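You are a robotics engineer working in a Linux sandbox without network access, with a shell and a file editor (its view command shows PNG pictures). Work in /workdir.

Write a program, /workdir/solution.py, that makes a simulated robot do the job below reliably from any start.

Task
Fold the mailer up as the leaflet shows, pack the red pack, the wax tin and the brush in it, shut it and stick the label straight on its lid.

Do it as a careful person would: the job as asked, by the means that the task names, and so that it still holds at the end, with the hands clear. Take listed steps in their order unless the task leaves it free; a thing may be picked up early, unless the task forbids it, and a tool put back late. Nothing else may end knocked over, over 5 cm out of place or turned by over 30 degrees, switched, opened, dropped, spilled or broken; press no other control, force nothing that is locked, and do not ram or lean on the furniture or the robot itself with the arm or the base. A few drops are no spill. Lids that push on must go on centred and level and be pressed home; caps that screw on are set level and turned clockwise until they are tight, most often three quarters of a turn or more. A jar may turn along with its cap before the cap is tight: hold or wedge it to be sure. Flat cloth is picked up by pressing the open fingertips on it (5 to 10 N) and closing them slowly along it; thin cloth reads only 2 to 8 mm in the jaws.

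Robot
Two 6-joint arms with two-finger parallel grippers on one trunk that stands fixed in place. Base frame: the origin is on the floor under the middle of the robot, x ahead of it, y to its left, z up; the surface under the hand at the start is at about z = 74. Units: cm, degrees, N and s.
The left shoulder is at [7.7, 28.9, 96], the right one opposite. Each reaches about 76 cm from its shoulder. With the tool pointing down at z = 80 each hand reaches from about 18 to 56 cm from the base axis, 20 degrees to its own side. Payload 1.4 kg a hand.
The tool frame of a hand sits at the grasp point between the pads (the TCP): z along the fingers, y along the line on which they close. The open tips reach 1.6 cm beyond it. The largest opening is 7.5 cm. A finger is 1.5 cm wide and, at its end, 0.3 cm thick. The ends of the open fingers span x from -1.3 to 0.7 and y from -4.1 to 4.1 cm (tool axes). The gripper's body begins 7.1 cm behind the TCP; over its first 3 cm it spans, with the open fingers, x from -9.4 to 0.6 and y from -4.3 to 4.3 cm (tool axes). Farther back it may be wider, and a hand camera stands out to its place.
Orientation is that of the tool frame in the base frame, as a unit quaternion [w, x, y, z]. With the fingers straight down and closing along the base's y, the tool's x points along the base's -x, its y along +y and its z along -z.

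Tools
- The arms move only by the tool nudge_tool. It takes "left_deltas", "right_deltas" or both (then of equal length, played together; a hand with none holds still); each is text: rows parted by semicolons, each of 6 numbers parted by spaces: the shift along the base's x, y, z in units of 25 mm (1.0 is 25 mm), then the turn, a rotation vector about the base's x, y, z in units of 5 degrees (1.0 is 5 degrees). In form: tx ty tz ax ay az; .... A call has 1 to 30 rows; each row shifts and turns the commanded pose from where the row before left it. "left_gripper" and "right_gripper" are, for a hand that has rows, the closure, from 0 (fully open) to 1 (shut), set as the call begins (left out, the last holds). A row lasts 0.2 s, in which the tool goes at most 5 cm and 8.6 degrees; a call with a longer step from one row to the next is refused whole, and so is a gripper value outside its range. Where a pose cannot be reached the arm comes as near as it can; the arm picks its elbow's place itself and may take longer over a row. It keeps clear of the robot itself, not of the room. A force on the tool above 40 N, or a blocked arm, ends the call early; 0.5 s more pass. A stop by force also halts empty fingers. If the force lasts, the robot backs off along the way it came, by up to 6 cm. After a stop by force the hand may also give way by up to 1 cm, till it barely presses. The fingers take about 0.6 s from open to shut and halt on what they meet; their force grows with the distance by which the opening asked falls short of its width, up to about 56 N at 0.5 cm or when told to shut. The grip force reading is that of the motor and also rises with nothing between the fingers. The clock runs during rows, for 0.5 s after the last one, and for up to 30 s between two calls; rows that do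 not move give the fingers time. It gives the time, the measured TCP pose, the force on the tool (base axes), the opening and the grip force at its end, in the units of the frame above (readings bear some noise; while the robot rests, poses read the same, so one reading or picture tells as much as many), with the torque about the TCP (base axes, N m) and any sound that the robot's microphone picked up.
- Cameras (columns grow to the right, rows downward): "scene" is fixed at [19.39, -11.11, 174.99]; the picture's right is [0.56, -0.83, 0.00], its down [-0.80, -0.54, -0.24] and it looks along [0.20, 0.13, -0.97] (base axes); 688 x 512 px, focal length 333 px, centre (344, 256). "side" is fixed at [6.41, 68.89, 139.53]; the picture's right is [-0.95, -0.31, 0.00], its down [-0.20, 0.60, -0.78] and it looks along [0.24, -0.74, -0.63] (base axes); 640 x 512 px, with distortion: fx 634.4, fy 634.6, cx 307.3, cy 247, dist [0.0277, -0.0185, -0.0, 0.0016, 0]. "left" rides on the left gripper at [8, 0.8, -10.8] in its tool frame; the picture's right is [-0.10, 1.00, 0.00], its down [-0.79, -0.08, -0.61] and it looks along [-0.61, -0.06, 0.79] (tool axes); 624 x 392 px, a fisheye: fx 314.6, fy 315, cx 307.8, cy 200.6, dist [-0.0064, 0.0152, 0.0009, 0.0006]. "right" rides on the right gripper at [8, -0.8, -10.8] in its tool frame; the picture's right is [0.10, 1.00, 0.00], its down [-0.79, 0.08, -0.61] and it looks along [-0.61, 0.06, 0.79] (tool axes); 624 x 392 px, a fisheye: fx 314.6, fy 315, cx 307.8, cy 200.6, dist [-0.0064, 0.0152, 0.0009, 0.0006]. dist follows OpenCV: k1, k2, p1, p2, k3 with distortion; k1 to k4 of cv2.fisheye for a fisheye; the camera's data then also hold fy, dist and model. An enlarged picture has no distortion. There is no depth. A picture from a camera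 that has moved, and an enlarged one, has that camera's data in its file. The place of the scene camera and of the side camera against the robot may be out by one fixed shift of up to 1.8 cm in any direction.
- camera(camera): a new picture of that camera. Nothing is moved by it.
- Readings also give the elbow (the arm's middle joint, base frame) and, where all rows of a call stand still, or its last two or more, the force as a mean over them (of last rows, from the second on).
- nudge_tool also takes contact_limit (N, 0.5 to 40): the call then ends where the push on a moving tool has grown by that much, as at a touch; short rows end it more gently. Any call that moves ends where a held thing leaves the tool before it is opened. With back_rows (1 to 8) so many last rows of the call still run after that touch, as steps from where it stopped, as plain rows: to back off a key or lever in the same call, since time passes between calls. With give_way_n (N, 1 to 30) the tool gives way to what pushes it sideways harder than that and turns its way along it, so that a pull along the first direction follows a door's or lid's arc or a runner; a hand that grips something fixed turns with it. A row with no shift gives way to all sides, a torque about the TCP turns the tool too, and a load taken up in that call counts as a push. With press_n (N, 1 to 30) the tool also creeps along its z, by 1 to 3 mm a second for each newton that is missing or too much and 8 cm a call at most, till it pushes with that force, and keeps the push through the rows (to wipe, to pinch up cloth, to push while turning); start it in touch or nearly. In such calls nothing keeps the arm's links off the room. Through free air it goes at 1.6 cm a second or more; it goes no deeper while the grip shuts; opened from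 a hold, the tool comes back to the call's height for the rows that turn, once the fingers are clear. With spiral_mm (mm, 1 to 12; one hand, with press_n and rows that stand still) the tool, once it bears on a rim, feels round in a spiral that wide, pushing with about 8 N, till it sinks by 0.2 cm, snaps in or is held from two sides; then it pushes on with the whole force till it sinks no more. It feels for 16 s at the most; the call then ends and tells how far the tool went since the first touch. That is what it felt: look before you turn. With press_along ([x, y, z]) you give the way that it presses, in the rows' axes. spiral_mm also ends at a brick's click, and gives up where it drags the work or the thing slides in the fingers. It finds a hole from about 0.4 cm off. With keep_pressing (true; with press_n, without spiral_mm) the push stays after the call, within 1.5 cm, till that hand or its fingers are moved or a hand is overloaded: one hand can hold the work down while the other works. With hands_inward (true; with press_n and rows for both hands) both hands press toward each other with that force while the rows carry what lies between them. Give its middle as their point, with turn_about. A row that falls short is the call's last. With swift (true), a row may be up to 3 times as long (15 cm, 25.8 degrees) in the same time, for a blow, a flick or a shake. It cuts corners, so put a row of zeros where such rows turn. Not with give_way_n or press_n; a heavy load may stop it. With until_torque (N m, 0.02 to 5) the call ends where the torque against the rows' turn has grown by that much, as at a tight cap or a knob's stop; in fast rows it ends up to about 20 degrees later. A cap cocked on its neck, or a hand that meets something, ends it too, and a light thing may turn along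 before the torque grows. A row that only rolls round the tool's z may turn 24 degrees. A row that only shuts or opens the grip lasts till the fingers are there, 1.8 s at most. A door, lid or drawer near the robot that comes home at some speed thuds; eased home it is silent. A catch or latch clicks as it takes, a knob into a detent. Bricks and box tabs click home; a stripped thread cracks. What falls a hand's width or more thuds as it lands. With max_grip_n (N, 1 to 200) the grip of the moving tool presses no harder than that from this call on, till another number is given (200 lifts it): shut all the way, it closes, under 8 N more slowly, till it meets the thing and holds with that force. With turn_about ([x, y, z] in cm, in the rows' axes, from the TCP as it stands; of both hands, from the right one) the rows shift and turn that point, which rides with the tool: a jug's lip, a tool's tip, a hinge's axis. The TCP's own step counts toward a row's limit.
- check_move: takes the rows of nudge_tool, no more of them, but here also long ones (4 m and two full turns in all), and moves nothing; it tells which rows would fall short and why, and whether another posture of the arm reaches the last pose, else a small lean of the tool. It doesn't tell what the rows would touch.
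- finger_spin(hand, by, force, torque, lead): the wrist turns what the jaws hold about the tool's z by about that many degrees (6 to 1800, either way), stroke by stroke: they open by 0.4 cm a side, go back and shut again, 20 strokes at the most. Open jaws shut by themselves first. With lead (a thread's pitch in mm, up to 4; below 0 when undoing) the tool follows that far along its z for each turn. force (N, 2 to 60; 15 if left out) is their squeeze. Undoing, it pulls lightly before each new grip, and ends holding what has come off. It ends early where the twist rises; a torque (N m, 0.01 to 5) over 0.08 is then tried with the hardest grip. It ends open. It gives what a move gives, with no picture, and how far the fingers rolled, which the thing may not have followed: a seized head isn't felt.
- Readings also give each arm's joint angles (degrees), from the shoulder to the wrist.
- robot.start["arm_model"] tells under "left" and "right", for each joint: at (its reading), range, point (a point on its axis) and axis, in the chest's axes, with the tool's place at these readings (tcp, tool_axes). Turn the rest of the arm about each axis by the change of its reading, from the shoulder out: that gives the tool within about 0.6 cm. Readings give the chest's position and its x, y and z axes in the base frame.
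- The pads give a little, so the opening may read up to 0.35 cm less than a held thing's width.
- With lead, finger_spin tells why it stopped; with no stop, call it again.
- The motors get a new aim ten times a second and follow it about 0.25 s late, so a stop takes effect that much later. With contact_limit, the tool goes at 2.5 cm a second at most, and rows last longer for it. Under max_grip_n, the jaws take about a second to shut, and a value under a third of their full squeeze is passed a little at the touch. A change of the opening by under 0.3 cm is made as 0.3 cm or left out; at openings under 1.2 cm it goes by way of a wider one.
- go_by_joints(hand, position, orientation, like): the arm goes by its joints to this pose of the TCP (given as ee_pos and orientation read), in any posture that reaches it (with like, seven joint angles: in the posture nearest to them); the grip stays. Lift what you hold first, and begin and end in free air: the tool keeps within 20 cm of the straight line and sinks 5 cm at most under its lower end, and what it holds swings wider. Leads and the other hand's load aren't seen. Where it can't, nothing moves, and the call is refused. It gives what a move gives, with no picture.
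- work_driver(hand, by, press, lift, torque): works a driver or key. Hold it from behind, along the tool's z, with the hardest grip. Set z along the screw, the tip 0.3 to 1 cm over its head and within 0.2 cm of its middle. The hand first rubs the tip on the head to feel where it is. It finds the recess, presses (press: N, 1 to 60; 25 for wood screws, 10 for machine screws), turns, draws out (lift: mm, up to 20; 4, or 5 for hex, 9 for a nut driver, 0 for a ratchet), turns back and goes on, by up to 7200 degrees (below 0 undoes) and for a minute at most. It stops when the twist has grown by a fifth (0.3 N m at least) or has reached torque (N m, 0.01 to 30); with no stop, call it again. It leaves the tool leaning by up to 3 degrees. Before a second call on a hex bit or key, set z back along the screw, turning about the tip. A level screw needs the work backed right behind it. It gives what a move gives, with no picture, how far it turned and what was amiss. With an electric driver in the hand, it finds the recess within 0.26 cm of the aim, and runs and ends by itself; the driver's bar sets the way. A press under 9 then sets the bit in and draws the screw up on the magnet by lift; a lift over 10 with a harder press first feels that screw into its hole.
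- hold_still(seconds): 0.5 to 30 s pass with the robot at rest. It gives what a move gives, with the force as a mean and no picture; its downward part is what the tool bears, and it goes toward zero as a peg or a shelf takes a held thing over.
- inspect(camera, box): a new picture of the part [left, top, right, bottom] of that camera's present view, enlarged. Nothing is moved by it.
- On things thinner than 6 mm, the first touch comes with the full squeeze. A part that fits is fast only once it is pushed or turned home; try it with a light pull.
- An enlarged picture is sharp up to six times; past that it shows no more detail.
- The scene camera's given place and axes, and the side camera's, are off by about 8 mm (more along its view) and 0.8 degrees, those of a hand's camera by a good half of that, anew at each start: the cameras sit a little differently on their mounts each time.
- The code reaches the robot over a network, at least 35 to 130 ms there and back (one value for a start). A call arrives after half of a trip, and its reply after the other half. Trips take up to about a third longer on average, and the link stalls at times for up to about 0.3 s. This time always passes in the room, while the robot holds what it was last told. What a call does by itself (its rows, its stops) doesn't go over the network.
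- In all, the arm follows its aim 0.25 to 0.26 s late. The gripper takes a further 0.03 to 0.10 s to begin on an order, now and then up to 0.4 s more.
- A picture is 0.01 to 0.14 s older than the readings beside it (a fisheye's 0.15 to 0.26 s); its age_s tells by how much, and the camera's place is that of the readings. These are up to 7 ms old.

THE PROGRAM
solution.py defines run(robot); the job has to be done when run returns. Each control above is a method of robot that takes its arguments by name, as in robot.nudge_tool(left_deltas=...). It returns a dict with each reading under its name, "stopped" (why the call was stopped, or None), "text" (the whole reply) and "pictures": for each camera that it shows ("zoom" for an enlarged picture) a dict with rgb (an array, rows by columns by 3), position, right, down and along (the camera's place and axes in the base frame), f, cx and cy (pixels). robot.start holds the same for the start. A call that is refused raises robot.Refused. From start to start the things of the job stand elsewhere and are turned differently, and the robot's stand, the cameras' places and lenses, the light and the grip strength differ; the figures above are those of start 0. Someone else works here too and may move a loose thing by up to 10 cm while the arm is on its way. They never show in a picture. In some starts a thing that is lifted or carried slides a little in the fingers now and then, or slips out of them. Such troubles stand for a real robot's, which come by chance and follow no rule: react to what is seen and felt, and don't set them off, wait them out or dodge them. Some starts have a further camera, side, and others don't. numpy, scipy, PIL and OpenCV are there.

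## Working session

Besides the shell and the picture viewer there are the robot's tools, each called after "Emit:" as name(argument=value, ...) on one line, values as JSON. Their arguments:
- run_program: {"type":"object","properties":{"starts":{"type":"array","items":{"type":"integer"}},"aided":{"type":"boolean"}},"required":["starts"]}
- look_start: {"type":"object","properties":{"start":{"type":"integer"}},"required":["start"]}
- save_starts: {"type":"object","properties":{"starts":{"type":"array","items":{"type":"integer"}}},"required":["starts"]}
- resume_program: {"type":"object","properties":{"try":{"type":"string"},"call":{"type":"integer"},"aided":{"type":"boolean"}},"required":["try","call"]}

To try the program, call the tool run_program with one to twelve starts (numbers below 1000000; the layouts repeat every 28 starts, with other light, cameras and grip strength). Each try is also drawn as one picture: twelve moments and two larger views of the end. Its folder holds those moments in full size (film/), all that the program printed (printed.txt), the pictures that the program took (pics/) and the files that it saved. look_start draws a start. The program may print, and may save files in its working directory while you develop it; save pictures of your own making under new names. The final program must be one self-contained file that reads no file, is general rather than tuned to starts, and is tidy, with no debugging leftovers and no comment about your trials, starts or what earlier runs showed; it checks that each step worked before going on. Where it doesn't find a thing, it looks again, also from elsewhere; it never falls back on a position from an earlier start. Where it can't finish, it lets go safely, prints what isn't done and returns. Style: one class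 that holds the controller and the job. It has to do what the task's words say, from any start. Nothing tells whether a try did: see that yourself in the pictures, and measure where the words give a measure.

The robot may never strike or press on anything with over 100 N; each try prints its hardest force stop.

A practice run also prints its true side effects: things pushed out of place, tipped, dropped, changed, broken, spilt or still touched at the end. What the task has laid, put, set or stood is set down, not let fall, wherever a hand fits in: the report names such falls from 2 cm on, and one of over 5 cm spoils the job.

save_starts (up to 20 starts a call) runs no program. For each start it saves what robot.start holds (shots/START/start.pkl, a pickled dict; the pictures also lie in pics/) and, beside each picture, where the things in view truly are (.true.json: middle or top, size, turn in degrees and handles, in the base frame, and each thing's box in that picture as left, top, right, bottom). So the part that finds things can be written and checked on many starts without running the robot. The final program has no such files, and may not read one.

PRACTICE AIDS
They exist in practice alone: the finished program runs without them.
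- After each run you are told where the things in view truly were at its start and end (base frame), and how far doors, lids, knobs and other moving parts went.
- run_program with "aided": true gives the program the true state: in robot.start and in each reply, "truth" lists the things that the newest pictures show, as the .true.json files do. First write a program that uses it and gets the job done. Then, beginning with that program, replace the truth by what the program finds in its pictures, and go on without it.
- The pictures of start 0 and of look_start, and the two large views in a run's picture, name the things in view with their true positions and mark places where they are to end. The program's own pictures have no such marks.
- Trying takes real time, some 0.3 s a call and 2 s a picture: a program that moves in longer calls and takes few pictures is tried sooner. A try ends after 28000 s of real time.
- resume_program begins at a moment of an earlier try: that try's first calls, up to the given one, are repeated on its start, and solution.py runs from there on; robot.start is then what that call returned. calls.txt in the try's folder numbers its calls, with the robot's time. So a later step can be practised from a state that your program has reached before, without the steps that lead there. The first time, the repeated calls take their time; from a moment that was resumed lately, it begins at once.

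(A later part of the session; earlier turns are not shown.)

```bash
cd /workdir; ls; ls src dev; wc -l src/*.py; cat src/mk.sh; cat src/geo.py src/model.py src/const.py
```

```text
__pycache__
dev
pics
runs
shots
solution.py
src
start0
tmp
dev:
a1.py
a2.py
a3.py
a4.py
calib.pkl
core0.py
ctl.py
dbg.py
dry.py
e1.py
e2.py
f.py
fits.pkl
g1.py
g2.py
g3.py
g4.py
g5.py
geo.py
j1.py
k1.py
lay.py
mk.sh
model.py
off.py
ortho.py
p.sh
prim.py
st.py
t1.py
u.py
v.py
vis0.py

src:
const.py
ctl.py
e.py
geo.py
harness.py
lib.py
mk.sh
model.py
see.py
sight.py
t2.py
    6 src/const.py
  252 src/ctl.py
   10 src/e.py
  173 src/geo.py
   41 src/harness.py
   20 src/lib.py
  138 src/model.py
   93 src/see.py
  238 src/sight.py
   20 src/t2.py
  991 total
#!/bin/bash
cd /workdir/src; cat geo.py model.py sight.py const.py ctl.py see.py $(ls fold.py finish.py 2>/dev/null | sort -r) harness.py ${1:-e.py} > ../solution.py; python3 -m py_compile ../solution.py
import re
import numpy as np
import cv2
from functools import lru_cache
from types import SimpleNamespace
from scipy import ndimage
from scipy.optimize import least_squares
from scipy.spatial import ConvexHull
from scipy.sparse.csgraph import dijkstra
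from scipy.spatial.distance import cdist
from scipy.spatial.transform import Rotation

HANDS = ("left", "right")
TABLE = 74.0
JOINTS = [0, 1, 3, 4, 5, 6]
# Degrees by which a joint trails its command, its play, and its servo gain in N m per degree.
FRICTION = np.array([0.3, 1.18, 0.85, 0.78, 0.68, 0.6])
DROOP = np.array([0.0, -0.25, -0.1, -0.1, -0.05, 0.0])
PLAY = np.array([0.22, 0.06, 0.02, 0.05, 0.05, 0.06])
GAIN = np.radians([80.0, 80.0, 80.0, 10.0, 10.0, 10.0])
# Error terms of an arm: joint zeros, camera mount (shift, turn), stand (shift, turn), sag of joints 2 to 5.
ERROR_MEAN = np.r_[0, 0.4, 0.2, np.zeros(9), 0.3, 0, 0.1, 0, -0.75, 0, 0.06, 0.03, 0.55, 1.15]
ERROR_SPREAD = np.r_[0.5, 0.8, 0.8, 2.5, 2.0, 3.0, [0.35] * 3, [0.3] * 3, 0.9, 0.3, 0.25, 0.15, 0.25, 0.05, 0.03, 0.04, 0.1, 0.2]


def vec(*values):
    return np.array(values, float)


def unit(v):
    v = np.asarray(v, float)
    return v / np.maximum(np.linalg.norm(v, axis=-1, keepdims=True), 1e-12)


def turn(degrees):
    """Rotation matrix of a rotation vector in degrees."""
    return cv2.Rodrigues(np.radians(np.asarray(degrees, float)))[0]


def turn_of(matrix):
    return np.degrees(Rotation.from_matrix(matrix[:3, :3]).as_rotvec())


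def pose(position=(0, 0, 0), rotation=None):
    result = np.eye(4)
    result[:3, 3] = position
    if rotation is not None:
        result[:3, :3] = rotation
    return result


def on_table(x, y, yaw=0.0):
    return pose((x, y, TABLE), turn((0, 0, yaw)))


def place_of(frame):
    return vec(frame[0, 3], frame[1, 3], np.degrees(np.arctan2(frame[1, 0], frame[0, 0])))


def cos_sin(degrees):
    return vec(np.cos(np.radians(degrees)), np.sin(np.radians(degrees)))


def lean(arm, yaw=0.0, pitch=0.0, roll=0.0):
    """A hand pointing down, pitched forward, then rolled and turned toward the robot's middle."""
    return turn((0, 0, -arm.side * yaw)) @ turn((-arm.side * roll, 0, 0)) @ turn((0, -pitch, 0)) @ np.diag([-1.0, 1, -1])


def about(point, degrees):
    """The motion that turns about an axis through a point."""
    rotation = turn(degrees)
    return pose(np.asarray(point, float) - rotation @ point, rotation)


def inverse(frame):
    return pose(-frame[:3, :3].T @ frame[:3, 3], frame[:3, :3].T)


def carry(frame, points):
    return np.asarray(points, float) @ frame[:3, :3].T + frame[:3, 3]


def difference(a, b):
    """Shift and turn that lead from pose b to pose a."""
    return np.r_[a[:3, 3] - b[:3, 3], turn_of(a[:3, :3] @ b[:3, :3].T)]


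def shifted(frame, step):
    return pose(frame[:3, 3] + step[:3], turn(step[3:]) @ frame[:3, :3])


def chain(arm, angles):
    """Tool pose, joint places and joint axes at the given joint angles."""
    frame = np.eye(4)
    places, axes = [], []
    for point, axis, angle in zip(arm.points, arm.axes, angles - arm.zero):
        places.append(carry(frame, point))
        axes.append(frame[:3, :3] @ axis)
        frame = frame @ about(point, axis * angle)
    return frame @ arm.tool, np.array(places), np.array(axes)


def weight_torques(arm, angles):
    tool, places, axes = chain(arm, angles)
    centres = np.array([places[1:3].mean(0), places[2:4].mean(0), places[3], places[4], carry(tool, [-4.4, 0, -12])])
    weights = vec(1.4, 1.0, 0.45, 0.4, 0.8) * 0.0981 * (vec(1, 2, 2, 3, 5) >= np.arange(6)[:, None])
    levers = weights @ centres - weights.sum(1)[:, None] * places
    return levers[:, 0] * axes[:, 1] - levers[:, 1] * axes[:, 0]


def true_pose(arm, angles, way, errors=None, load=None):
    """Where the tool really is at these motor readings, reached in the directions `way`."""
    errors = arm.errors if errors is None else errors
    load = weight_torques(arm, angles) if load is None else load
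    sag = np.r_[0, errors[18:22], 0] * (load - vec(0, 11, 5.7, 0.6, 0, 0))
    stand = pose(errors[12:15]) @ about(vec(35, 0, 80), errors[15:18])
    return stand @ chain(arm, angles + errors[:6] + sag - PLAY * way)[0]


def solve(arm, goal, angles):
    """Motor angles near the given ones that bring the real tool to the goal, and what is left of the way."""
    angles = np.array(angles, float)
    scale = vec(1, 1, 1, 0.25, 0.25, 0.25)
    for _ in range(40):
        miss = difference(goal, true_pose(arm, angles, 0.0)) * scale
        if np.linalg.norm(miss) < 0.02:
            break
        tool, places, axes = chain(arm, angles + arm.errors[:6])
        slope = np.c_[np.radians(np.cross(axes, tool[:3, 3] - places)), axes].T * scale[:, None]
        step = np.linalg.solve(slope.T @ slope + 1e-4 * np.eye(6), slope.T @ miss)
        angles = np.clip(angles + step * min(1.0, 20 / np.abs(step).max()), arm.limits[:, 0], arm.limits[:, 1])
    return angles, np.linalg.norm(miss)


def make_arm(start, name):
    model = start["arm_model"][name]
    chest = vec(0, 0, round(start["chest position"][2]))
    zero = np.array(model["at"])[JOINTS]
    return SimpleNamespace(
        name=name, side=1 if name == "left" else -1, zero=zero,
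        limits=np.array(model["range"])[JOINTS] + vec(4, -4),
        points=np.array(model["point"])[JOINTS] + chest, axes=unit(np.array(model["axis"])[JOINTS]),
        tool=pose(model["tcp"] + chest, Rotation.from_matrix(np.array(model["tool_axes"]).T).as_matrix()),
        errors=ERROR_MEAN.copy(), angles=zero.copy(), aim=zero.copy(), way=np.zeros(6), bias=np.zeros(6))


def read_pose(reply, name):
    w, x, y, z = reply[name + "_orientation"]
    return pose(reply[name + "_ee_pos"], Rotation.from_quat([x, y, z, w]).as_matrix())


def camera_pose(picture):
    axes = np.array([picture["right"], picture["down"], picture["along"]]).T
    return pose(picture["position"], Rotation.from_matrix(axes).as_matrix())


def project(picture, camera, points):
    """Pixels of points for a camera at the given pose."""
    x, y, z = np.moveaxis(carry(inverse(camera), points), -1, 0)
    k = picture.get("dist")
    if picture.get("model") == "fisheye":
        radius = np.hypot(x, y) + 1e-9
        angle = np.arctan2(radius, z)
        bent = angle * np.polyval([k[3], k[2], k[1], k[0], 1], angle ** 2) / radius
        x, y = x * bent, y * bent
    else:
        x, y = x / np.maximum(z, 1e-3), y / np.maximum(z, 1e-3)
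        if k is not None:
            r2 = np.minimum(x * x + y * y, 1.5)
            gain = np.polyval([k[4], k[1], k[0], 1], r2)
            x, y = (x * gain + 2 * k[2] * x * y + k[3] * (r2 + 2 * x * x),
                    y * gain + 2 * k[3] * x * y + k[2] * (r2 + 2 * y * y))
    return np.stack([picture["f"] * x + picture["cx"], picture.get("fy", picture["f"]) * y + picture["cy"]], -1)


UP = vec(0, 0, 1)
CARD = 0.3
TIP = vec(-0.25, 0, 1.55)
FINGER_ENDS = np.array([(0.52, -3.9, 1.43), (0.52, 3.9, 1.43)])


def mailer_panels():
    """The blank in its own frame (x toward the lid, y to the left): parent, hinge and outline of each panel."""
    panels = {}

    def add(name, parent, out, distance, outline):
        out = vec(*out, 0)
        panels[name] = SimpleNamespace(parent=parent, out=out, axis=np.cross(out, UP), point=out * distance + UP * CARD / 2,
                                       outline=np.array(outline, float))

    def whole(half):
        return half + [(x, -y) for x, y in half[::-1]]

    add("base", None, (1, 0), 0, whole([(-5.65, 9.82), (5.65, 9.82)]))
    add("front wall", "base", (-1, 0), 5.65, whole([(-10.9, 0.3), (-11.3, 0.9), (-11.9, 1.15), (-11.9, 9.5), (-5.65, 9.5)]))
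    add("back wall", "base", (1, 0), 5.65, whole([(5.65, 9.5), (11.95, 9.5)]))
    add("lid", "back wall", (1, 0), 11.95, whole([(11.95, 8.7), (22.6, 8.7)]))
    add("tuck flap", "lid", (1, 0), 22.6, whole([(22.6, 8.15), (26, 8.15), (27.1, 7.85), (27.95, 7.05), (28.3, 5.9)]))
    for hand, side in zip(HANDS, (1, -1)):
        ear = np.array([(5.95, 9.5), (5.95, 14.2), (6.3, 14.65), (10.2, 14.65), (11.5, 12.3), (11.75, 9.5)])
        for name, parent, distance, outline in (
                ("front ear", "front wall", 9.5, ear * (-1, 1)), ("back ear", "back wall", 9.5, ear),
                ("outer wall", "base", 9.82, [(-5.75, 9.82), (-5.75, 16.13), (5.75, 16.13), (5.75, 9.82)]),
                ("wall top", hand + " outer wall", 16.13, [(-5.35, 16.13), (-5.32, 16.8), (5.32, 16.8), (5.35, 16.13)]),
                ("inner wall", hand + " wall top", 16.8, [(-5.32, 16.8), (-5.05, 22.8), (5.05, 22.8), (5.32, 16.8)]),
                ("lid wing", "lid", 8.7, [(12.2, 8.7), (12.5, 10.3), (13.4, 11.7), (14.7, 12.9), (16.6, 14), (20.2, 14), (21.9, 8.7)])):
            add(hand + " " + name, parent, (0, side), distance, np.multiply(outline, (1, side)))
    return panels


PANELS = mailer_panels()


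def panel_frame(name, folds):
    """The motion that takes a panel from the flat blank to where the folds put it."""
    panel = PANELS[name]
    if panel.parent is None:
        return np.eye(4)
    return panel_frame(panel.parent, folds) @ about(panel.point, panel.axis * folds.get(name, 0.0))


def block(xs, ys, zs):
    return np.array(np.meshgrid(xs, ys, zs), float).reshape(3, -1).T


@lru_cache(None)
def panel_points(name, step=0.7):
    """Points all over a panel of the flat blank."""
    outline = PANELS[name].outline
    rim = [np.linspace(a, b, int(np.linalg.norm(b - a) / step) + 2) for a, b in zip(outline, np.roll(outline, 1, 0))]
    grid = block(*(np.arange(low, high, 1.5 * step) for low, high in zip(outline.min(0), outline.max(0))), 0)[:, :2]
    inner = [p for p in grid if cv2.pointPolygonTest(outline.astype(np.float32), tuple(p), False) > 0]
    return np.insert(np.vstack(rim + inner), 2, CARD / 2, 1)


@lru_cache(None)
def hand_parts(side, width):
    """Convex pieces of a hand in its tool frame; the first two are the fingertips."""
    cuts = ((1.55, -1.0, 0.3), (0, -1.8, 0.6), (-3, -5.2, 1.6), (-5.5, -9.5, 2.4))
    parts = [np.vstack([block((heel, 0.5), (k * width / 2, k * (width / 2 + thick)), z) for z, heel, thick in pair])
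             for pair in zip(cuts, cuts[1:]) for k in (1, -1)]
    parts += [block((-9.4, 0.6), (-4.3, 4.3), (-10.5, -5.5)), block((-7, -2), (-5.25 - width / 2, 0), (-7.5, -5)),
              block((-7.2, -1.6), (-2.8, 2.8), (-21, -10.5)), block((-2, 9), (-1.5, 1.5), (-13.5, -11.5)),
              block((7.5, 10.5), (0.8 * side - 1.5, 0.8 * side + 1.5), (-13.5, -10.5))]
    return [ConvexHull(part) for part in parts]


def hand_gaps(side, tool, width, points, first=0):
    """About how far each of the points is from the hand; below zero where it lies inside."""
    local = carry(inverse(tool), points)
    return np.min([(part.equations[:, :3] @ local.T + part.equations[:, 3:]).max(0) for part in hand_parts(side, round(width, 1))[first:]], 0)


def clearance(side, tool, width, points, first=0):
    return hand_gaps(side, tool, width, points, first).min()


def hand_corners(side, tool, width, first=0):
    return carry(tool, np.vstack([part.points for part in hand_parts(side, round(width, 1))[first:]]))


def balls(points, radius=0.0):
    return np.c_[points, np.full(len(points), radius)]


def arm_balls(arm, angles):
    """Balls that cover the links from the shoulder to the wrist."""
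    tool, places, axes = chain(arm, angles)
    wrist = carry(tool, (-4.4, 0, -16.6))
    return balls(np.vstack([np.linspace(places[1], places[2], 6), np.linspace(places[2], places[3], 8),
                            (places[3] + wrist) / 2, wrist - 5.5 * axes[4]]), 4.3)


def hand_balls(tool):
    """Balls that cover a hand."""
    return np.vstack([balls(carry(tool, block((-7, -2), (-4, 0, 3), -7.5)), 3.5), balls(carry(tool, block(-2, (-2, 2), -2)), 3.2),
                      balls(carry(tool, block((-4.4, 0, 3, 6, 9), 0, -12)), 2.8)])


def room(arm, angles, width, obstacles, first=0):
    """How far an arm at these angles is from the nearest of the obstacles, given as balls."""
    tool = true_pose(arm, angles, 0.0)
    links = arm_balls(arm, angles)[6:]
    gap = (cdist(links[:, :3], obstacles[:, :3]) - links[:, 3:] - obstacles[:, 3]).min()
    near = obstacles[np.linalg.norm(obstacles[:, :3] - carry(tool, (-1, 0, -9)), axis=1) - obstacles[:, 3] < 18]
    if len(near):
        gap = min(gap, (hand_gaps(arm.side, tool, width, near[:, :3], first) - near[:, 3]).min())
    return min(gap, hand_corners(arm.side, tool, width, first)[:, 2].min() - TABLE, 4.0)


ITEMS = ("red pack", "wax tin", "brush")
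LABEL = vec(8.5, 5.0)
# Corner points of the loose things, each in a frame on the table under its middle, and their foot's middle for the leaflet.
SOLIDS = {
    "red pack": block((-3.1, 3.1), (-2.25, 2.25), (0, 1.7)),
    "wax tin": np.array([(*2.5 * cos_sin(angle), z) for angle in range(0, 360, 20) for z in (0, 1.7)]),
    "brush": np.vstack([block((-3.5, 3.5), (-1.7, 1.7), (0, 1.0)), block((-3.1, 3.1), (-1.4, 1.4), 1.8)]),
    "label feeder": block((-5.9, 5.9), (-6, 6), (0, 7.5)),
    "leaflet": np.vstack([block(0, (-20, 20), 0), block(12, (-20, 20), 26.5)]),
}


@lru_cache(None)
def solid_points(name):
    """Points on and in a loose thing, about a centimetre apart."""
    corners = SOLIDS[name]
    if name == "leaflet":
        return np.linspace(np.linspace(*corners[:2], 25), np.linspace(*corners[2:], 25), 18).reshape(-1, 3)
    grid = block(*(np.linspace(low, high, int(high - low) + 1) for low, high in zip(corners.min(0), corners.max(0))))
    faces = ConvexHull(corners).equations
    return np.vstack([corners, grid[np.abs((grid @ faces[:, :3].T + faces[:, 3]).max(1)) < 0.3]])


# Where each hand looks at the blank from: ahead, outward and above its middle, then yaw, pitch and roll.
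STUDY_POSES = ((0, 10, 20, 0, 0, 0), (0, 6, 15, 40, 5, 0), (2, 8, 15, 90, 5, 0), (8, 4, 13, 100, 15, 10),
               (0, 10, 13, 90, 30, 0), (-4, 14, 13, 90, 46, 0), (-4, 4, 12, 60, 25, -15), (-4, 0, 12, 20, 15, 15),
               (-1, 6, 12, 0, 30, 0), (-1, 16, 12, 0, 15, 38), (0, 8, 13, 0, 26, 22), (4, 10, 13, -20, 8, 10))
```

```bash
cd /workdir; cat src/ctl.py src/see.py src/harness.py src/lib.py
```

```text
class Trouble(Exception):
    """A step did not work out."""


class MailerJob:
    """Drives both arms; folds, packs, shuts and labels the mailer."""

    def __init__(self, robot):
        self.robot = robot
        self.reply = robot.start
        self.arms = {name: make_arm(robot.start, name) for name in HANDS}
        self.left, self.right = self.arms.values()
        for arm in self.arms.values():
            arm.command = read_pose(robot.start, arm.name)
            arm.trim = np.zeros(6)
            arm.push = np.zeros(3)
            arm.mount = inverse(arm.command) @ camera_pose(robot.start["pictures"][arm.name])
            arm.tips = None
        self.scene_error = np.eye(4)
        self.cameras = HANDS
        self.box = None
        self.folds = {}
        self.things = {}
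        self.take(robot.start)

    # Motion

    def take(self, reply):
        self.reply = reply
        for arm in self.arms.values():
            angles = np.array(reply[arm.name + "_joint angles"])[JOINTS]
            tool, places, axes = chain(arm, angles)
            slope = np.c_[np.radians(np.cross(axes, tool[:3, 3] - places)), axes].T
            miss = difference(read_pose(reply, arm.name), tool)
            arm.angles = angles + np.clip(np.linalg.lstsq(slope, miss, rcond=1e-3)[0], -0.06, 0.06)
            arm.width = reply[arm.name + "_gripper_width"]
        return reply

    def where(self, arm):
        return true_pose(arm, arm.angles, arm.way)

    def aimed(self, arm):
        return true_pose(arm, arm.aim, 0.0)

    def order(self, arm, aim, push):
        """The pose to command so that the arm comes to rest at `aim` and pushes with `push`."""
        tool, places, axes = chain(arm, aim)
        friction = FRICTION * vec(1, 0.3 + 0.07 * weight_torques(arm, aim)[1], 1, 1, 1, 1)
        lead = DROOP + arm.trim + arm.way * (friction + PLAY)
        angles = aim + lead + np.cross(axes, tool[:3, 3] - places) @ push / 100 / GAIN
        return chain(arm, np.clip(angles, arm.limits[:, 0] - 0.5, arm.limits[:, 1] + 0.5))[0]

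    def send(self, orders, rest=2, **options):
        """Play lists of commanded poses, one list for each hand named."""
        arms = [self.arms[name] for name in orders]
        ahead = list(zip(*(poses + poses[-1:] * rest for poses in orders.values())))
        while ahead:
            rows, done, last = [], [], [arm.command for arm in arms]
            for index, poses in enumerate(ahead):
                steps = np.array([difference(*pair) for pair in zip(poses, last)])
                parts = int(max(1, np.ceil(np.linalg.norm(steps.reshape(-1, 2, 3), axis=2) / vec(4.9, 8.4)).max()))
                if len(rows) + parts > 30:
                    break
                rows, done, last = rows + [steps / parts / np.repeat([2.5, 5], 3)] * parts, done + [index] * parts, poses
            text = {arm.name + "_deltas": ";".join(" ".join("%.5f" % x for x in row[i]) for row in rows) for i, arm in enumerate(arms)}
            reply = self.take(self.robot.nudge_tool(**text, **options))
            short = [key + " " + str(reply[key]) for key in reply if "out of reach" in key]
            for arm, commanded in zip(arms, last):
                arm.command = read_pose(reply, arm.name) if reply["stopped"] or short else commanded
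            if "left the tool" in (reply["stopped"] or ""):
                row = re.search(r"row (\d+)", reply["stopped"])
                ahead = ahead[done[int(row[1]) - 1 if row else -1]:]
            elif reply["stopped"] or short:
                for arm in arms:
                    arm.aim, arm.push, arm.trim = arm.angles.copy(), np.zeros(3), np.zeros(6)
                raise Trouble(reply["stopped"] or short[0])
            else:
                ahead = ahead[done[-1] + 1:]

    def move(self, paths, speed=8.0, push=None, grip=None, within=None, **options):
        """Lead the real tools through lists of poses, all hands in step."""
        paths = {name: [self.aimed(self.arms[name])] + (list(p) if isinstance(p, list) else [p]) for name, p in paths.items()}
        tracks = {name: [] for name in paths}
        stages = max(map(len, paths.values())) - 1
        ramp = max(np.linalg.norm((push or {}).get(name, 0) - self.arms[name].push) for name in paths) / 2.0
        for k in range(stages):
            legs = {name: (p[min(k, len(p) - 1)], p[min(k + 1, len(p) - 1)]) for name, p in paths.items()}
            gaps = {name: difference(b, a) for name, (a, b) in legs.items()}
            count = int(max(1, ramp / stages, *(np.ceil(max(np.linalg.norm(g[:3]) / (0.2 * speed), np.linalg.norm(g[3:]) / min(7.5, 1.2 * speed)))
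                                 for g in gaps.values())))
            for name in paths:
                tracks[name] += [shifted(legs[name][0], gaps[name] * (i + 1) / count) for i in range(count)]
        aims = {}
        for name, track in tracks.items():
            aims[name] = [self.arms[name].aim]
            for goal in track:
                aim, miss = solve(self.arms[name], goal, aims[name][-1])
                if miss > 0.5:
                    raise Trouble("the %s arm cannot reach %s %s" % (name, goal[:3, 3].round(), aim.round()))
                aims[name].append(aim)
        self.play(aims, push, grip, within, **options)

    def play(self, aims, push=None, grip=None, within=None, **options):
        """Lead the arms through lists of joint angles."""
        orders = {}
        for name in aims:
            arm = self.arms[name]
            pushes = np.linspace(arm.push, (push or {}).get(name, np.zeros(3)), len(aims[name]))
            orders[name] = []
            for aim, arm.push in zip(aims[name][1:], pushes[1:]):
                way = np.clip(arm.way + (aim - arm.aim) / 0.1, -1, 1)
                arm.trim *= np.exp(-np.abs(aim - arm.aim) / 8 - np.abs(way - arm.way))
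                arm.aim, arm.way = aim, way
                orders[name].append(self.order(arm, aim, arm.push))
        options.update({name + "_gripper": float(np.clip(1 - width / 7.5, 0, 1)) for name, width in (grip or {}).items()})
        self.send(orders, **options)
        if within:
            self.settle(list(aims), within)

    def settle(self, names, within):
        """In free air, correct the commands till the tools rest where they should."""
        for _ in range(3):
            orders = {}
            for name in names:
                arm = self.arms[name]
                if np.linalg.norm(difference(self.aimed(arm), self.where(arm))[:3]) > within:
                    miss = arm.aim + PLAY * arm.way - arm.angles
                    off = np.abs(miss) > vec(0.15, 0.2, 0.2, 0.35, 0.4, 0.8)
                    same = miss * arm.way > 0
                    arm.trim = np.where(off, np.where(same, arm.trim + 0.8 * miss, -0.1 * np.sign(miss)), arm.trim)
                    arm.way = np.where(off, np.sign(miss), arm.way)
                    orders[name] = [self.order(arm, arm.aim, arm.push)]
            if not orders:
                break
            self.send(orders)

    def guide(self, arm, path, most=8.0, step=1.2, force=None, **options):
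        """Lead a hand along a path against a resistance, pushing up to `most` newtons where it falls behind."""
        path, track = [self.aimed(arm)] + list(path), []
        for a, b in zip(path, path[1:]):
            gap = difference(b, a)
            count = int(max(np.linalg.norm(gap[:3]) / step, np.linalg.norm(gap[3:]) / 8)) + 1
            track += [(shifted(a, gap * (i + 1) / count), unit(gap[:3])) for i in range(count)]
        force = np.linalg.norm(arm.push) if force is None else force
        for index, (goal, heading) in enumerate(track + track[-1:] * 3):
            self.move({arm.name: goal}, speed=4, push={arm.name: force * heading}, **{"rest": 0, **options})
            behind = (goal - self.where(arm))[:3, 3] @ heading
            if index >= len(track) - 1 and (behind < 0.35 or force >= most):
                break
            force = np.clip(force + np.clip(1.8 * behind, -4, 2.5), 0, most)
        return behind

    def postures(self, arm, goal):
        """Joint angles that reach the goal, or None."""
        wrist = carry(goal, (-4.4, 0, -16.6)) - arm.points[0]
        seed = vec(np.degrees(np.arctan2(wrist[1], wrist[0])), 25, 100, 45, 90, 0)
        halfway = shifted(goal, difference(true_pose(arm, seed, 0.0), goal) / 2)
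        angles, miss = solve(arm, goal, solve(arm, halfway, seed)[0])
        return angles if miss < 0.1 else None

    def route(self, arm, goal, width, extra):
        """Joint angles along a way to the goal that keeps clear of everything known."""
        end = self.postures(arm, goal)
        if end is None:
            raise Trouble("the %s arm cannot reach %s" % (arm.name, goal[:3, 3].round()))
        obstacles = self.obstacles(arm)
        wide = max(arm.width, width or 0)
        nodes = [arm.aim, end]
        ends = [(self.aimed(arm), room(arm, arm.aim, wide, obstacles)), (goal, room(arm, end, wide, obstacles))]

        def marks(angles):
            return carry(chain(arm, angles)[0], [(0, 0, 0), (10, 0, -12), (-9, 0, -8)])

        def free(a, b):
            count = int(max(np.abs(b - a) @ vec(0.7, 0.5, 0.5, 0.4, 0.3, 0.2) / 2.0, 2))
            for share in np.random.default_rng(0).permutation(np.arange(1, count + 1) / count):
                angles = a + (b - a) * share
                due = min(gap - 0.25 + 0.15 * np.linalg.norm(marks(angles) - marks(node), axis=1).min() for node, (_, gap) in zip(nodes, ends))
                if room(arm, angles, wide, obstacles) < min(2.0 + extra, due):
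                    return False
            return True

        known, rng = {}, np.random.default_rng(1)
        for attempt in range(6):
            for node, (frame, _) in zip(nodes[:2], ends):
                steps = [np.r_[UP * rise - back * frame[:3, 2], 0, 0, 0] for rise, back in ((6, 0), (14, 0), (24, 0), (0, 7), (8, 8))]
                if attempt > 1:
                    steps = rng.normal((-2, 6 * arm.side, 12, 0, -10, 0), (7, 10, 8, 15, 15, 25), (8, 6))
                nodes += [solve(arm, shifted(frame, step), node)[0] for step in steps if attempt]
            flat = np.array([marks(node).ravel() for node in nodes])
            cost = cdist(flat, flat) + 0.1 * cdist(nodes, nodes) + 5
            while True:
                for (i, j), passable in known.items():
                    cost[i, j] = cost[j, i] = cost[i, j] * passable
                before = dijkstra(cost, indices=1, return_predecessors=True)[1]
                if before[0] < 0:
                    break
                route = [0]
                while route[-1] != 1:
                    route.append(before[route[-1]])
                legs = list(zip(route, route[1:]))
                if all(known[leg] if leg in known else known.setdefault(leg, free(nodes[leg[0]], nodes[leg[1]])) for leg in legs):
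                    aims = [arm.aim]
                    for i, j in legs:
                        count = int(max(np.linalg.norm(marks(nodes[i]) - marks(nodes[j]), axis=1).max() / 2.6, np.abs(nodes[i] - nodes[j]).max() / 7)) + 1
                        aims += [*np.linspace(nodes[i], nodes[j], count + 1)[1:], nodes[j]]
                    return aims
        raise Trouble("no clear way for the %s arm to %s" % (arm.name, goal[:3, 3].round()))

    def travel(self, arm, goal, grip=None, extra=0.0, **options):
        for attempt in range(3):
            aims = self.route(arm, goal, grip, extra + attempt)
            try:
                return self.play({arm.name: aims}, grip=None if grip is None else {arm.name: grip}, **options)
            except Trouble:
                if attempt == 2:
                    raise

    def obstacles(self, arm):
        other = self.other(arm)
        found = [balls(block((15.5, 13, 10, 7, 4), np.arange(-42, 42, 2), (80.2, 82.7, 85.2)), 2),
                 balls(block(6, (-30, 30), (88, 92, 96)), 7.5), arm_balls(other, other.angles), hand_balls(self.where(other))]
        if "label feeder" not in self.things:
            found.append(balls(block(np.arange(20, 60, 4), np.arange(-40, 56, 4), TABLE + 3), 4.7))
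        if self.box is not None:
            found += [balls(carry(self.box @ panel_frame(name, self.folds), panel_points(name)), CARD / 2) for name in PANELS]
        return np.vstack(found + [balls(carry(frame, solid_points(name)), 0.3) for name, frame in self.things.items()])

    def other(self, arm):
        return self.left if arm is self.right else self.right

    def at(self, point, rotation, tip=TIP):
        """The tool pose that puts a point of the hand on a point in the mailer's frame."""
        return self.box @ pose(np.asarray(point, float) - rotation @ tip, rotation)

    def go(self, arm, path, speed=12, press=None, grip=None, **options):
        """Move one hand; `press` is a downward force, or a force in the mailer's frame."""
        push = None if press is None else {arm.name: -UP * press if np.isscalar(press) else self.box[:3, :3] @ press}
        self.move({arm.name: path}, speed, push, None if grip is None else {arm.name: grip}, **options)

    def jaws(self, arm, width, force=200, rest=5):
        self.move({arm.name: self.aimed(arm)}, push={arm.name: arm.push}, grip={arm.name: width}, max_grip_n=force, rest=rest)

    def rise(self, arm, height):
        if arm.push.any():
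            self.go(arm, pose(0.7 * UP) @ self.where(arm), speed=3, rest=0)
        self.go(arm, pose(height * UP) @ self.aimed(arm))

    def park(self, arm):
        self.travel(arm, pose((32, 40 * arm.side, 97), lean(arm, 50, 5)), 7.5, max_grip_n=200)

    # Seeing

    def view(self, name, points=None):
        """A new picture of a camera, enlarged around the points if any are given."""
        hidden = np.vstack([arm_balls(arm, arm.angles) + vec(0, 0, 0, 1.5) for arm in self.arms.values() if arm.name != name])
        if name in HANDS:
            return make_view(self.robot.camera(camera=name)["pictures"][name], self.camera(self.arms[name]), hidden)
        if points is None:
            picture = self.robot.camera(camera=name)["pictures"][name]
        else:
            whole = self.robot.start["pictures"][name]
            pixels = project(whole, self.scene_error @ camera_pose(whole), points)
            size = vec(*whole["rgb"].shape[1::-1])
            low = np.clip(pixels.min(0) - 0.05 * whole["f"], 0, size - 60)
            high = np.clip(pixels.max(0) + 0.05 * whole["f"], low + 60, size)
            picture = self.robot.inspect(camera=name, box=[int(x) for x in (*low, *high)])["pictures"]["zoom"]
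        return make_view(picture, self.scene_error @ camera_pose(picture), hidden)

    def camera(self, arm):
        return self.where(arm) @ shifted(arm.mount, arm.errors[6:12])

    def search_mailer(self, views, places):
        rims = mailer_rims(self.folds)

        def score(place):
            return mailer_score(views, on_table(*place), rims)

        starts = sorted(places, key=score)[-4:]
        self.box = on_table(*max((climb(score, start, (2, 2, 8)) for start in starts), key=lambda found: found[1])[0])

    def find_blank(self):
        for arm in self.arms.values():
            self.travel(arm, pose((33, 30 * arm.side, 97), lean(arm, 60, 3)), 7.5)
        self.search_mailer([self.view(name) for name in ("scene", *HANDS)],
                           block(np.arange(20, 51, 5), np.arange(-15, 26, 5), np.arange(-40, 41, 20)))

    def calibrate(self):
        """Learn the errors of both arms and their cameras from views of the flat blank."""
        self.find_blank()
        sightings, pictures, rims = [], {name: [] for name in HANDS}, mailer_rims({})
        for arm, poses in ((self.left, STUDY_POSES), (self.right, STUDY_POSES), (self.left, STUDY_POSES[1:3])):
            self.park(self.other(arm))
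            for x, y, z, *angles in poses:
                try:
                    self.travel(arm, pose((max(self.box[0, 3], 31) + x, self.box[1, 3] + arm.side * y, TABLE + z), lean(arm, *angles)))
                except Trouble:
                    continue
                view = self.view(arm.name)
                fit = place_camera(view, carry(self.box, rims), 10 if len(pictures[arm.name]) < 2 else 4)
                if fit.count > 50 and fit.share > 0.8:
                    doubt = 0.1 * np.linalg.inv(fit.weight + 1e-4 * np.eye(6)) + np.diag(np.repeat([0.05, 0.1], 3) ** 2)
                    sightings.append((arm, arm.angles, arm.way, inverse(self.box) @ fit.camera, np.linalg.cholesky(np.linalg.inv(doubt)).T))
                    pictures[arm.name].append(view.picture)
                    if len(pictures[arm.name]) in (1, 2, 3, 6):
                        self.solve_errors(sightings)
            if len(pictures[arm.name]) < 7 or sightings[-1][0] is not arm:
                raise Trouble("the %s camera did not see the mailer well enough" % arm.name)
            arm.tips = find_fingertips(pictures[arm.name], shifted(arm.mount, arm.errors[6:12]))
            misfit = self.solve_errors(sightings)
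        self.log('calibrated', misfit, len(sightings))
        if misfit > 2:
            raise Trouble("the views of the mailer do not agree")
        self.calibrate_scene()
        self.park(self.left)
        self.calibrate_scene()

    def calibrate_scene(self):
        rims = carry(self.box, mailer_rims(self.folds))
        view = self.view("scene", rims[:, 0])
        fit = place_camera(view, rims, 2)
        self.log('scene', fit.count, fit.share, fit.terms)
        if fit.count > 100 and fit.share > 0.8:
            self.scene_error = fit.camera @ inverse(camera_pose(view.picture))
            self.cameras = ("scene", *HANDS)

    def solve_errors(self, sightings):
        loads = [weight_torques(arm, angles) for arm, angles, *_ in sightings]

        def misses(terms):
            box, errors = on_table(*terms[:3]), dict(zip(HANDS, terms[3:].reshape(2, -1)))
            found = [(errors[name] - ERROR_MEAN) / ERROR_SPREAD for name in HANDS]
            mounts = {name: shifted(arm.mount, errors[name][6:12]) for name, arm in self.arms.items()}
            for (arm, angles, way, camera, weight), load in zip(sightings, loads):
                found.append(weight @ difference(true_pose(arm, angles, way, errors[arm.name], load) @ mounts[arm.name], box @ camera))
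            for name, arm in self.arms.items():
                if arm.tips is not None:
                    found.append((project(self.robot.start["pictures"][name], mounts[name], FINGER_ENDS) - arm.tips).ravel())
            return np.concatenate(found)

        best = least_squares(misses, np.r_[place_of(self.box), self.left.errors, self.right.errors], loss="soft_l1", f_scale=2, ftol=1e-3)
        self.box, (self.left.errors, self.right.errors) = on_table(*best.x[:3]), best.x[3:].reshape(2, -1)
        return np.sqrt(np.mean(best.fun ** 2))


import pickle, glob, time, traceback
np.set_printoptions(precision=2,suppress=True,linewidth=200)
class Dev(MailerJob):
    def __init__(s,robot,resume=None):
        MailerJob.__init__(s,robot); s.n=0; s.truth={}; s.fresh={}; s.told={}; s.tbox=None; s.start0=None
        class W:
            start=robot.start
            def __getattr__(w,k):
                f=getattr(robot,k)
                if k=='Refused': return f
                def g(**a):
                    s.n+=1; r=f(**a); s.note(r); return r
                return g
        s.robot=W(); s.note(robot.start)
        if resume:
            d=glob.glob('/workdir/runs/%s*'%resume[0])[0]
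            s.__dict__.update(pickle.load(open(d+'/state%d.pkl'%resume[1],'rb'))); s.left,s.right=s.arms.values(); s.take(robot.start)
            W.start=pickle.load(open(d+'/start.pkl','rb'))
        pickle.dump(dict(W.start),open('start.pkl','wb'))
    def save(s):
        pickle.dump({k:v for k,v in s.__dict__.items() if k not in('robot','reply')},open('state%d.pkl'%s.n,'wb'))
    def log(s,*a):
        with open('log.txt','a') as f: print(s.n,*a,file=f)
    def note(s,r):
        F={t['name']:t for t in r.get('truth') or []}; s.fresh.update(F); s.truth.update(F)
        if 'mailer' in F: s.tbox=on_table(*F['mailer']['centre'][:2],F['mailer']['yaw']+90)
        elif all('mailer %s wall top'%h in F for h in HANDS):
            a,c=[np.array(F['mailer %s wall top'%h]['centre']) for h in HANDS]; d=a-c
            if min(a[2],c[2])>80: s.tbox=on_table(*(a+c)[:2]/2,np.degrees(np.arctan2(-d[0],d[1])))
    def view(s,name,*a,**k):
        v=MailerJob.view(s,name,*a,**k)
        with open('views.pkl','ab') as f: pickle.dump(dict(n=s.n,name=name,picture={**v.picture,'rgb':cv2.imencode('.jpg',v.picture['rgb'][...,::-1],[1,95,cv2.IMWRITE_JPEG_SAMPLING_FACTOR,0x111111])[1]},camera=v.camera,seen=np.packbits(v.seen>0),box=s.box,folds=dict(s.folds),things=dict(s.things),tbox=s.tbox,truth=s.truth),f)
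        return v
    def send(s,orders,*a,**k):
        try: return MailerJob.send(s,orders,*a,**k)
        except Trouble as e: s.log('STOP',str(e)[:150],[f.name for f in traceback.extract_stack()[-7:-2]]); raise
def run(robot):
    try: go(robot)
    except Exception as e: print('FAILED',repr(e)[:200],[(f.name,f.lineno) for f in traceback.extract_tb(e.__traceback__)[1:]])
import pickle,sys,time,glob
for f in('geo','model','sight','const'): exec(open(f'/workdir/src/{f}.py').read())
sys.path.append('/workdir/dev'); from u import mont
np.set_printoptions(precision=2,suppress=True,linewidth=200)
def rundir(r): 
    a=str(r).split('_'); return sorted(glob.glob('/workdir/runs/%s_start%s'%('*' if a[0]=='l' else '%03d'%int(a[0]),a[1] if a[1:] else '*')))[-1]
def recs(r):
    f=open(rundir(r)+'/views.pkl','rb'); o=[]
    while f.peek(1): o.append(pickle.load(f))
    return o
def mk(d):
    p=dict(d['picture']); p['rgb']=cv2.imdecode(p['rgb'],1)[...,::-1].copy(); v=make_view(p,d['camera'])
    v.seen=np.unpackbits(d['seen'])[:v.card.size].reshape(v.card.shape).astype(np.float32); v.card*=v.seen; v.d=d; return v
def draw(v,box=None,folds=None,ev=False):
    d=v.d; im=v.picture['rgb'].copy() if ev is False else np.repeat((np.clip(v.card if ev is True else ev,-1,1)*127+128).astype(np.uint8)[...,None],3,2)
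    box=d['box'] if box is None else box
    if box is not None:
        for q in project(v.picture,v.camera,carry(box,mailer_rims(d['folds'] if folds is None else folds)[:,0])): cv2.circle(im,tuple(np.clip(q,-9,999).round().astype(int)),1,(255,0,255))
    cv2.putText(im,'%d %s'%(d['n'],d['name']),(5,25),0,.9,(255,255,0),2); return im
def show(ims,n=3,k=.7): mont(ims,'/workdir/tmp/a.png',n,k)
```

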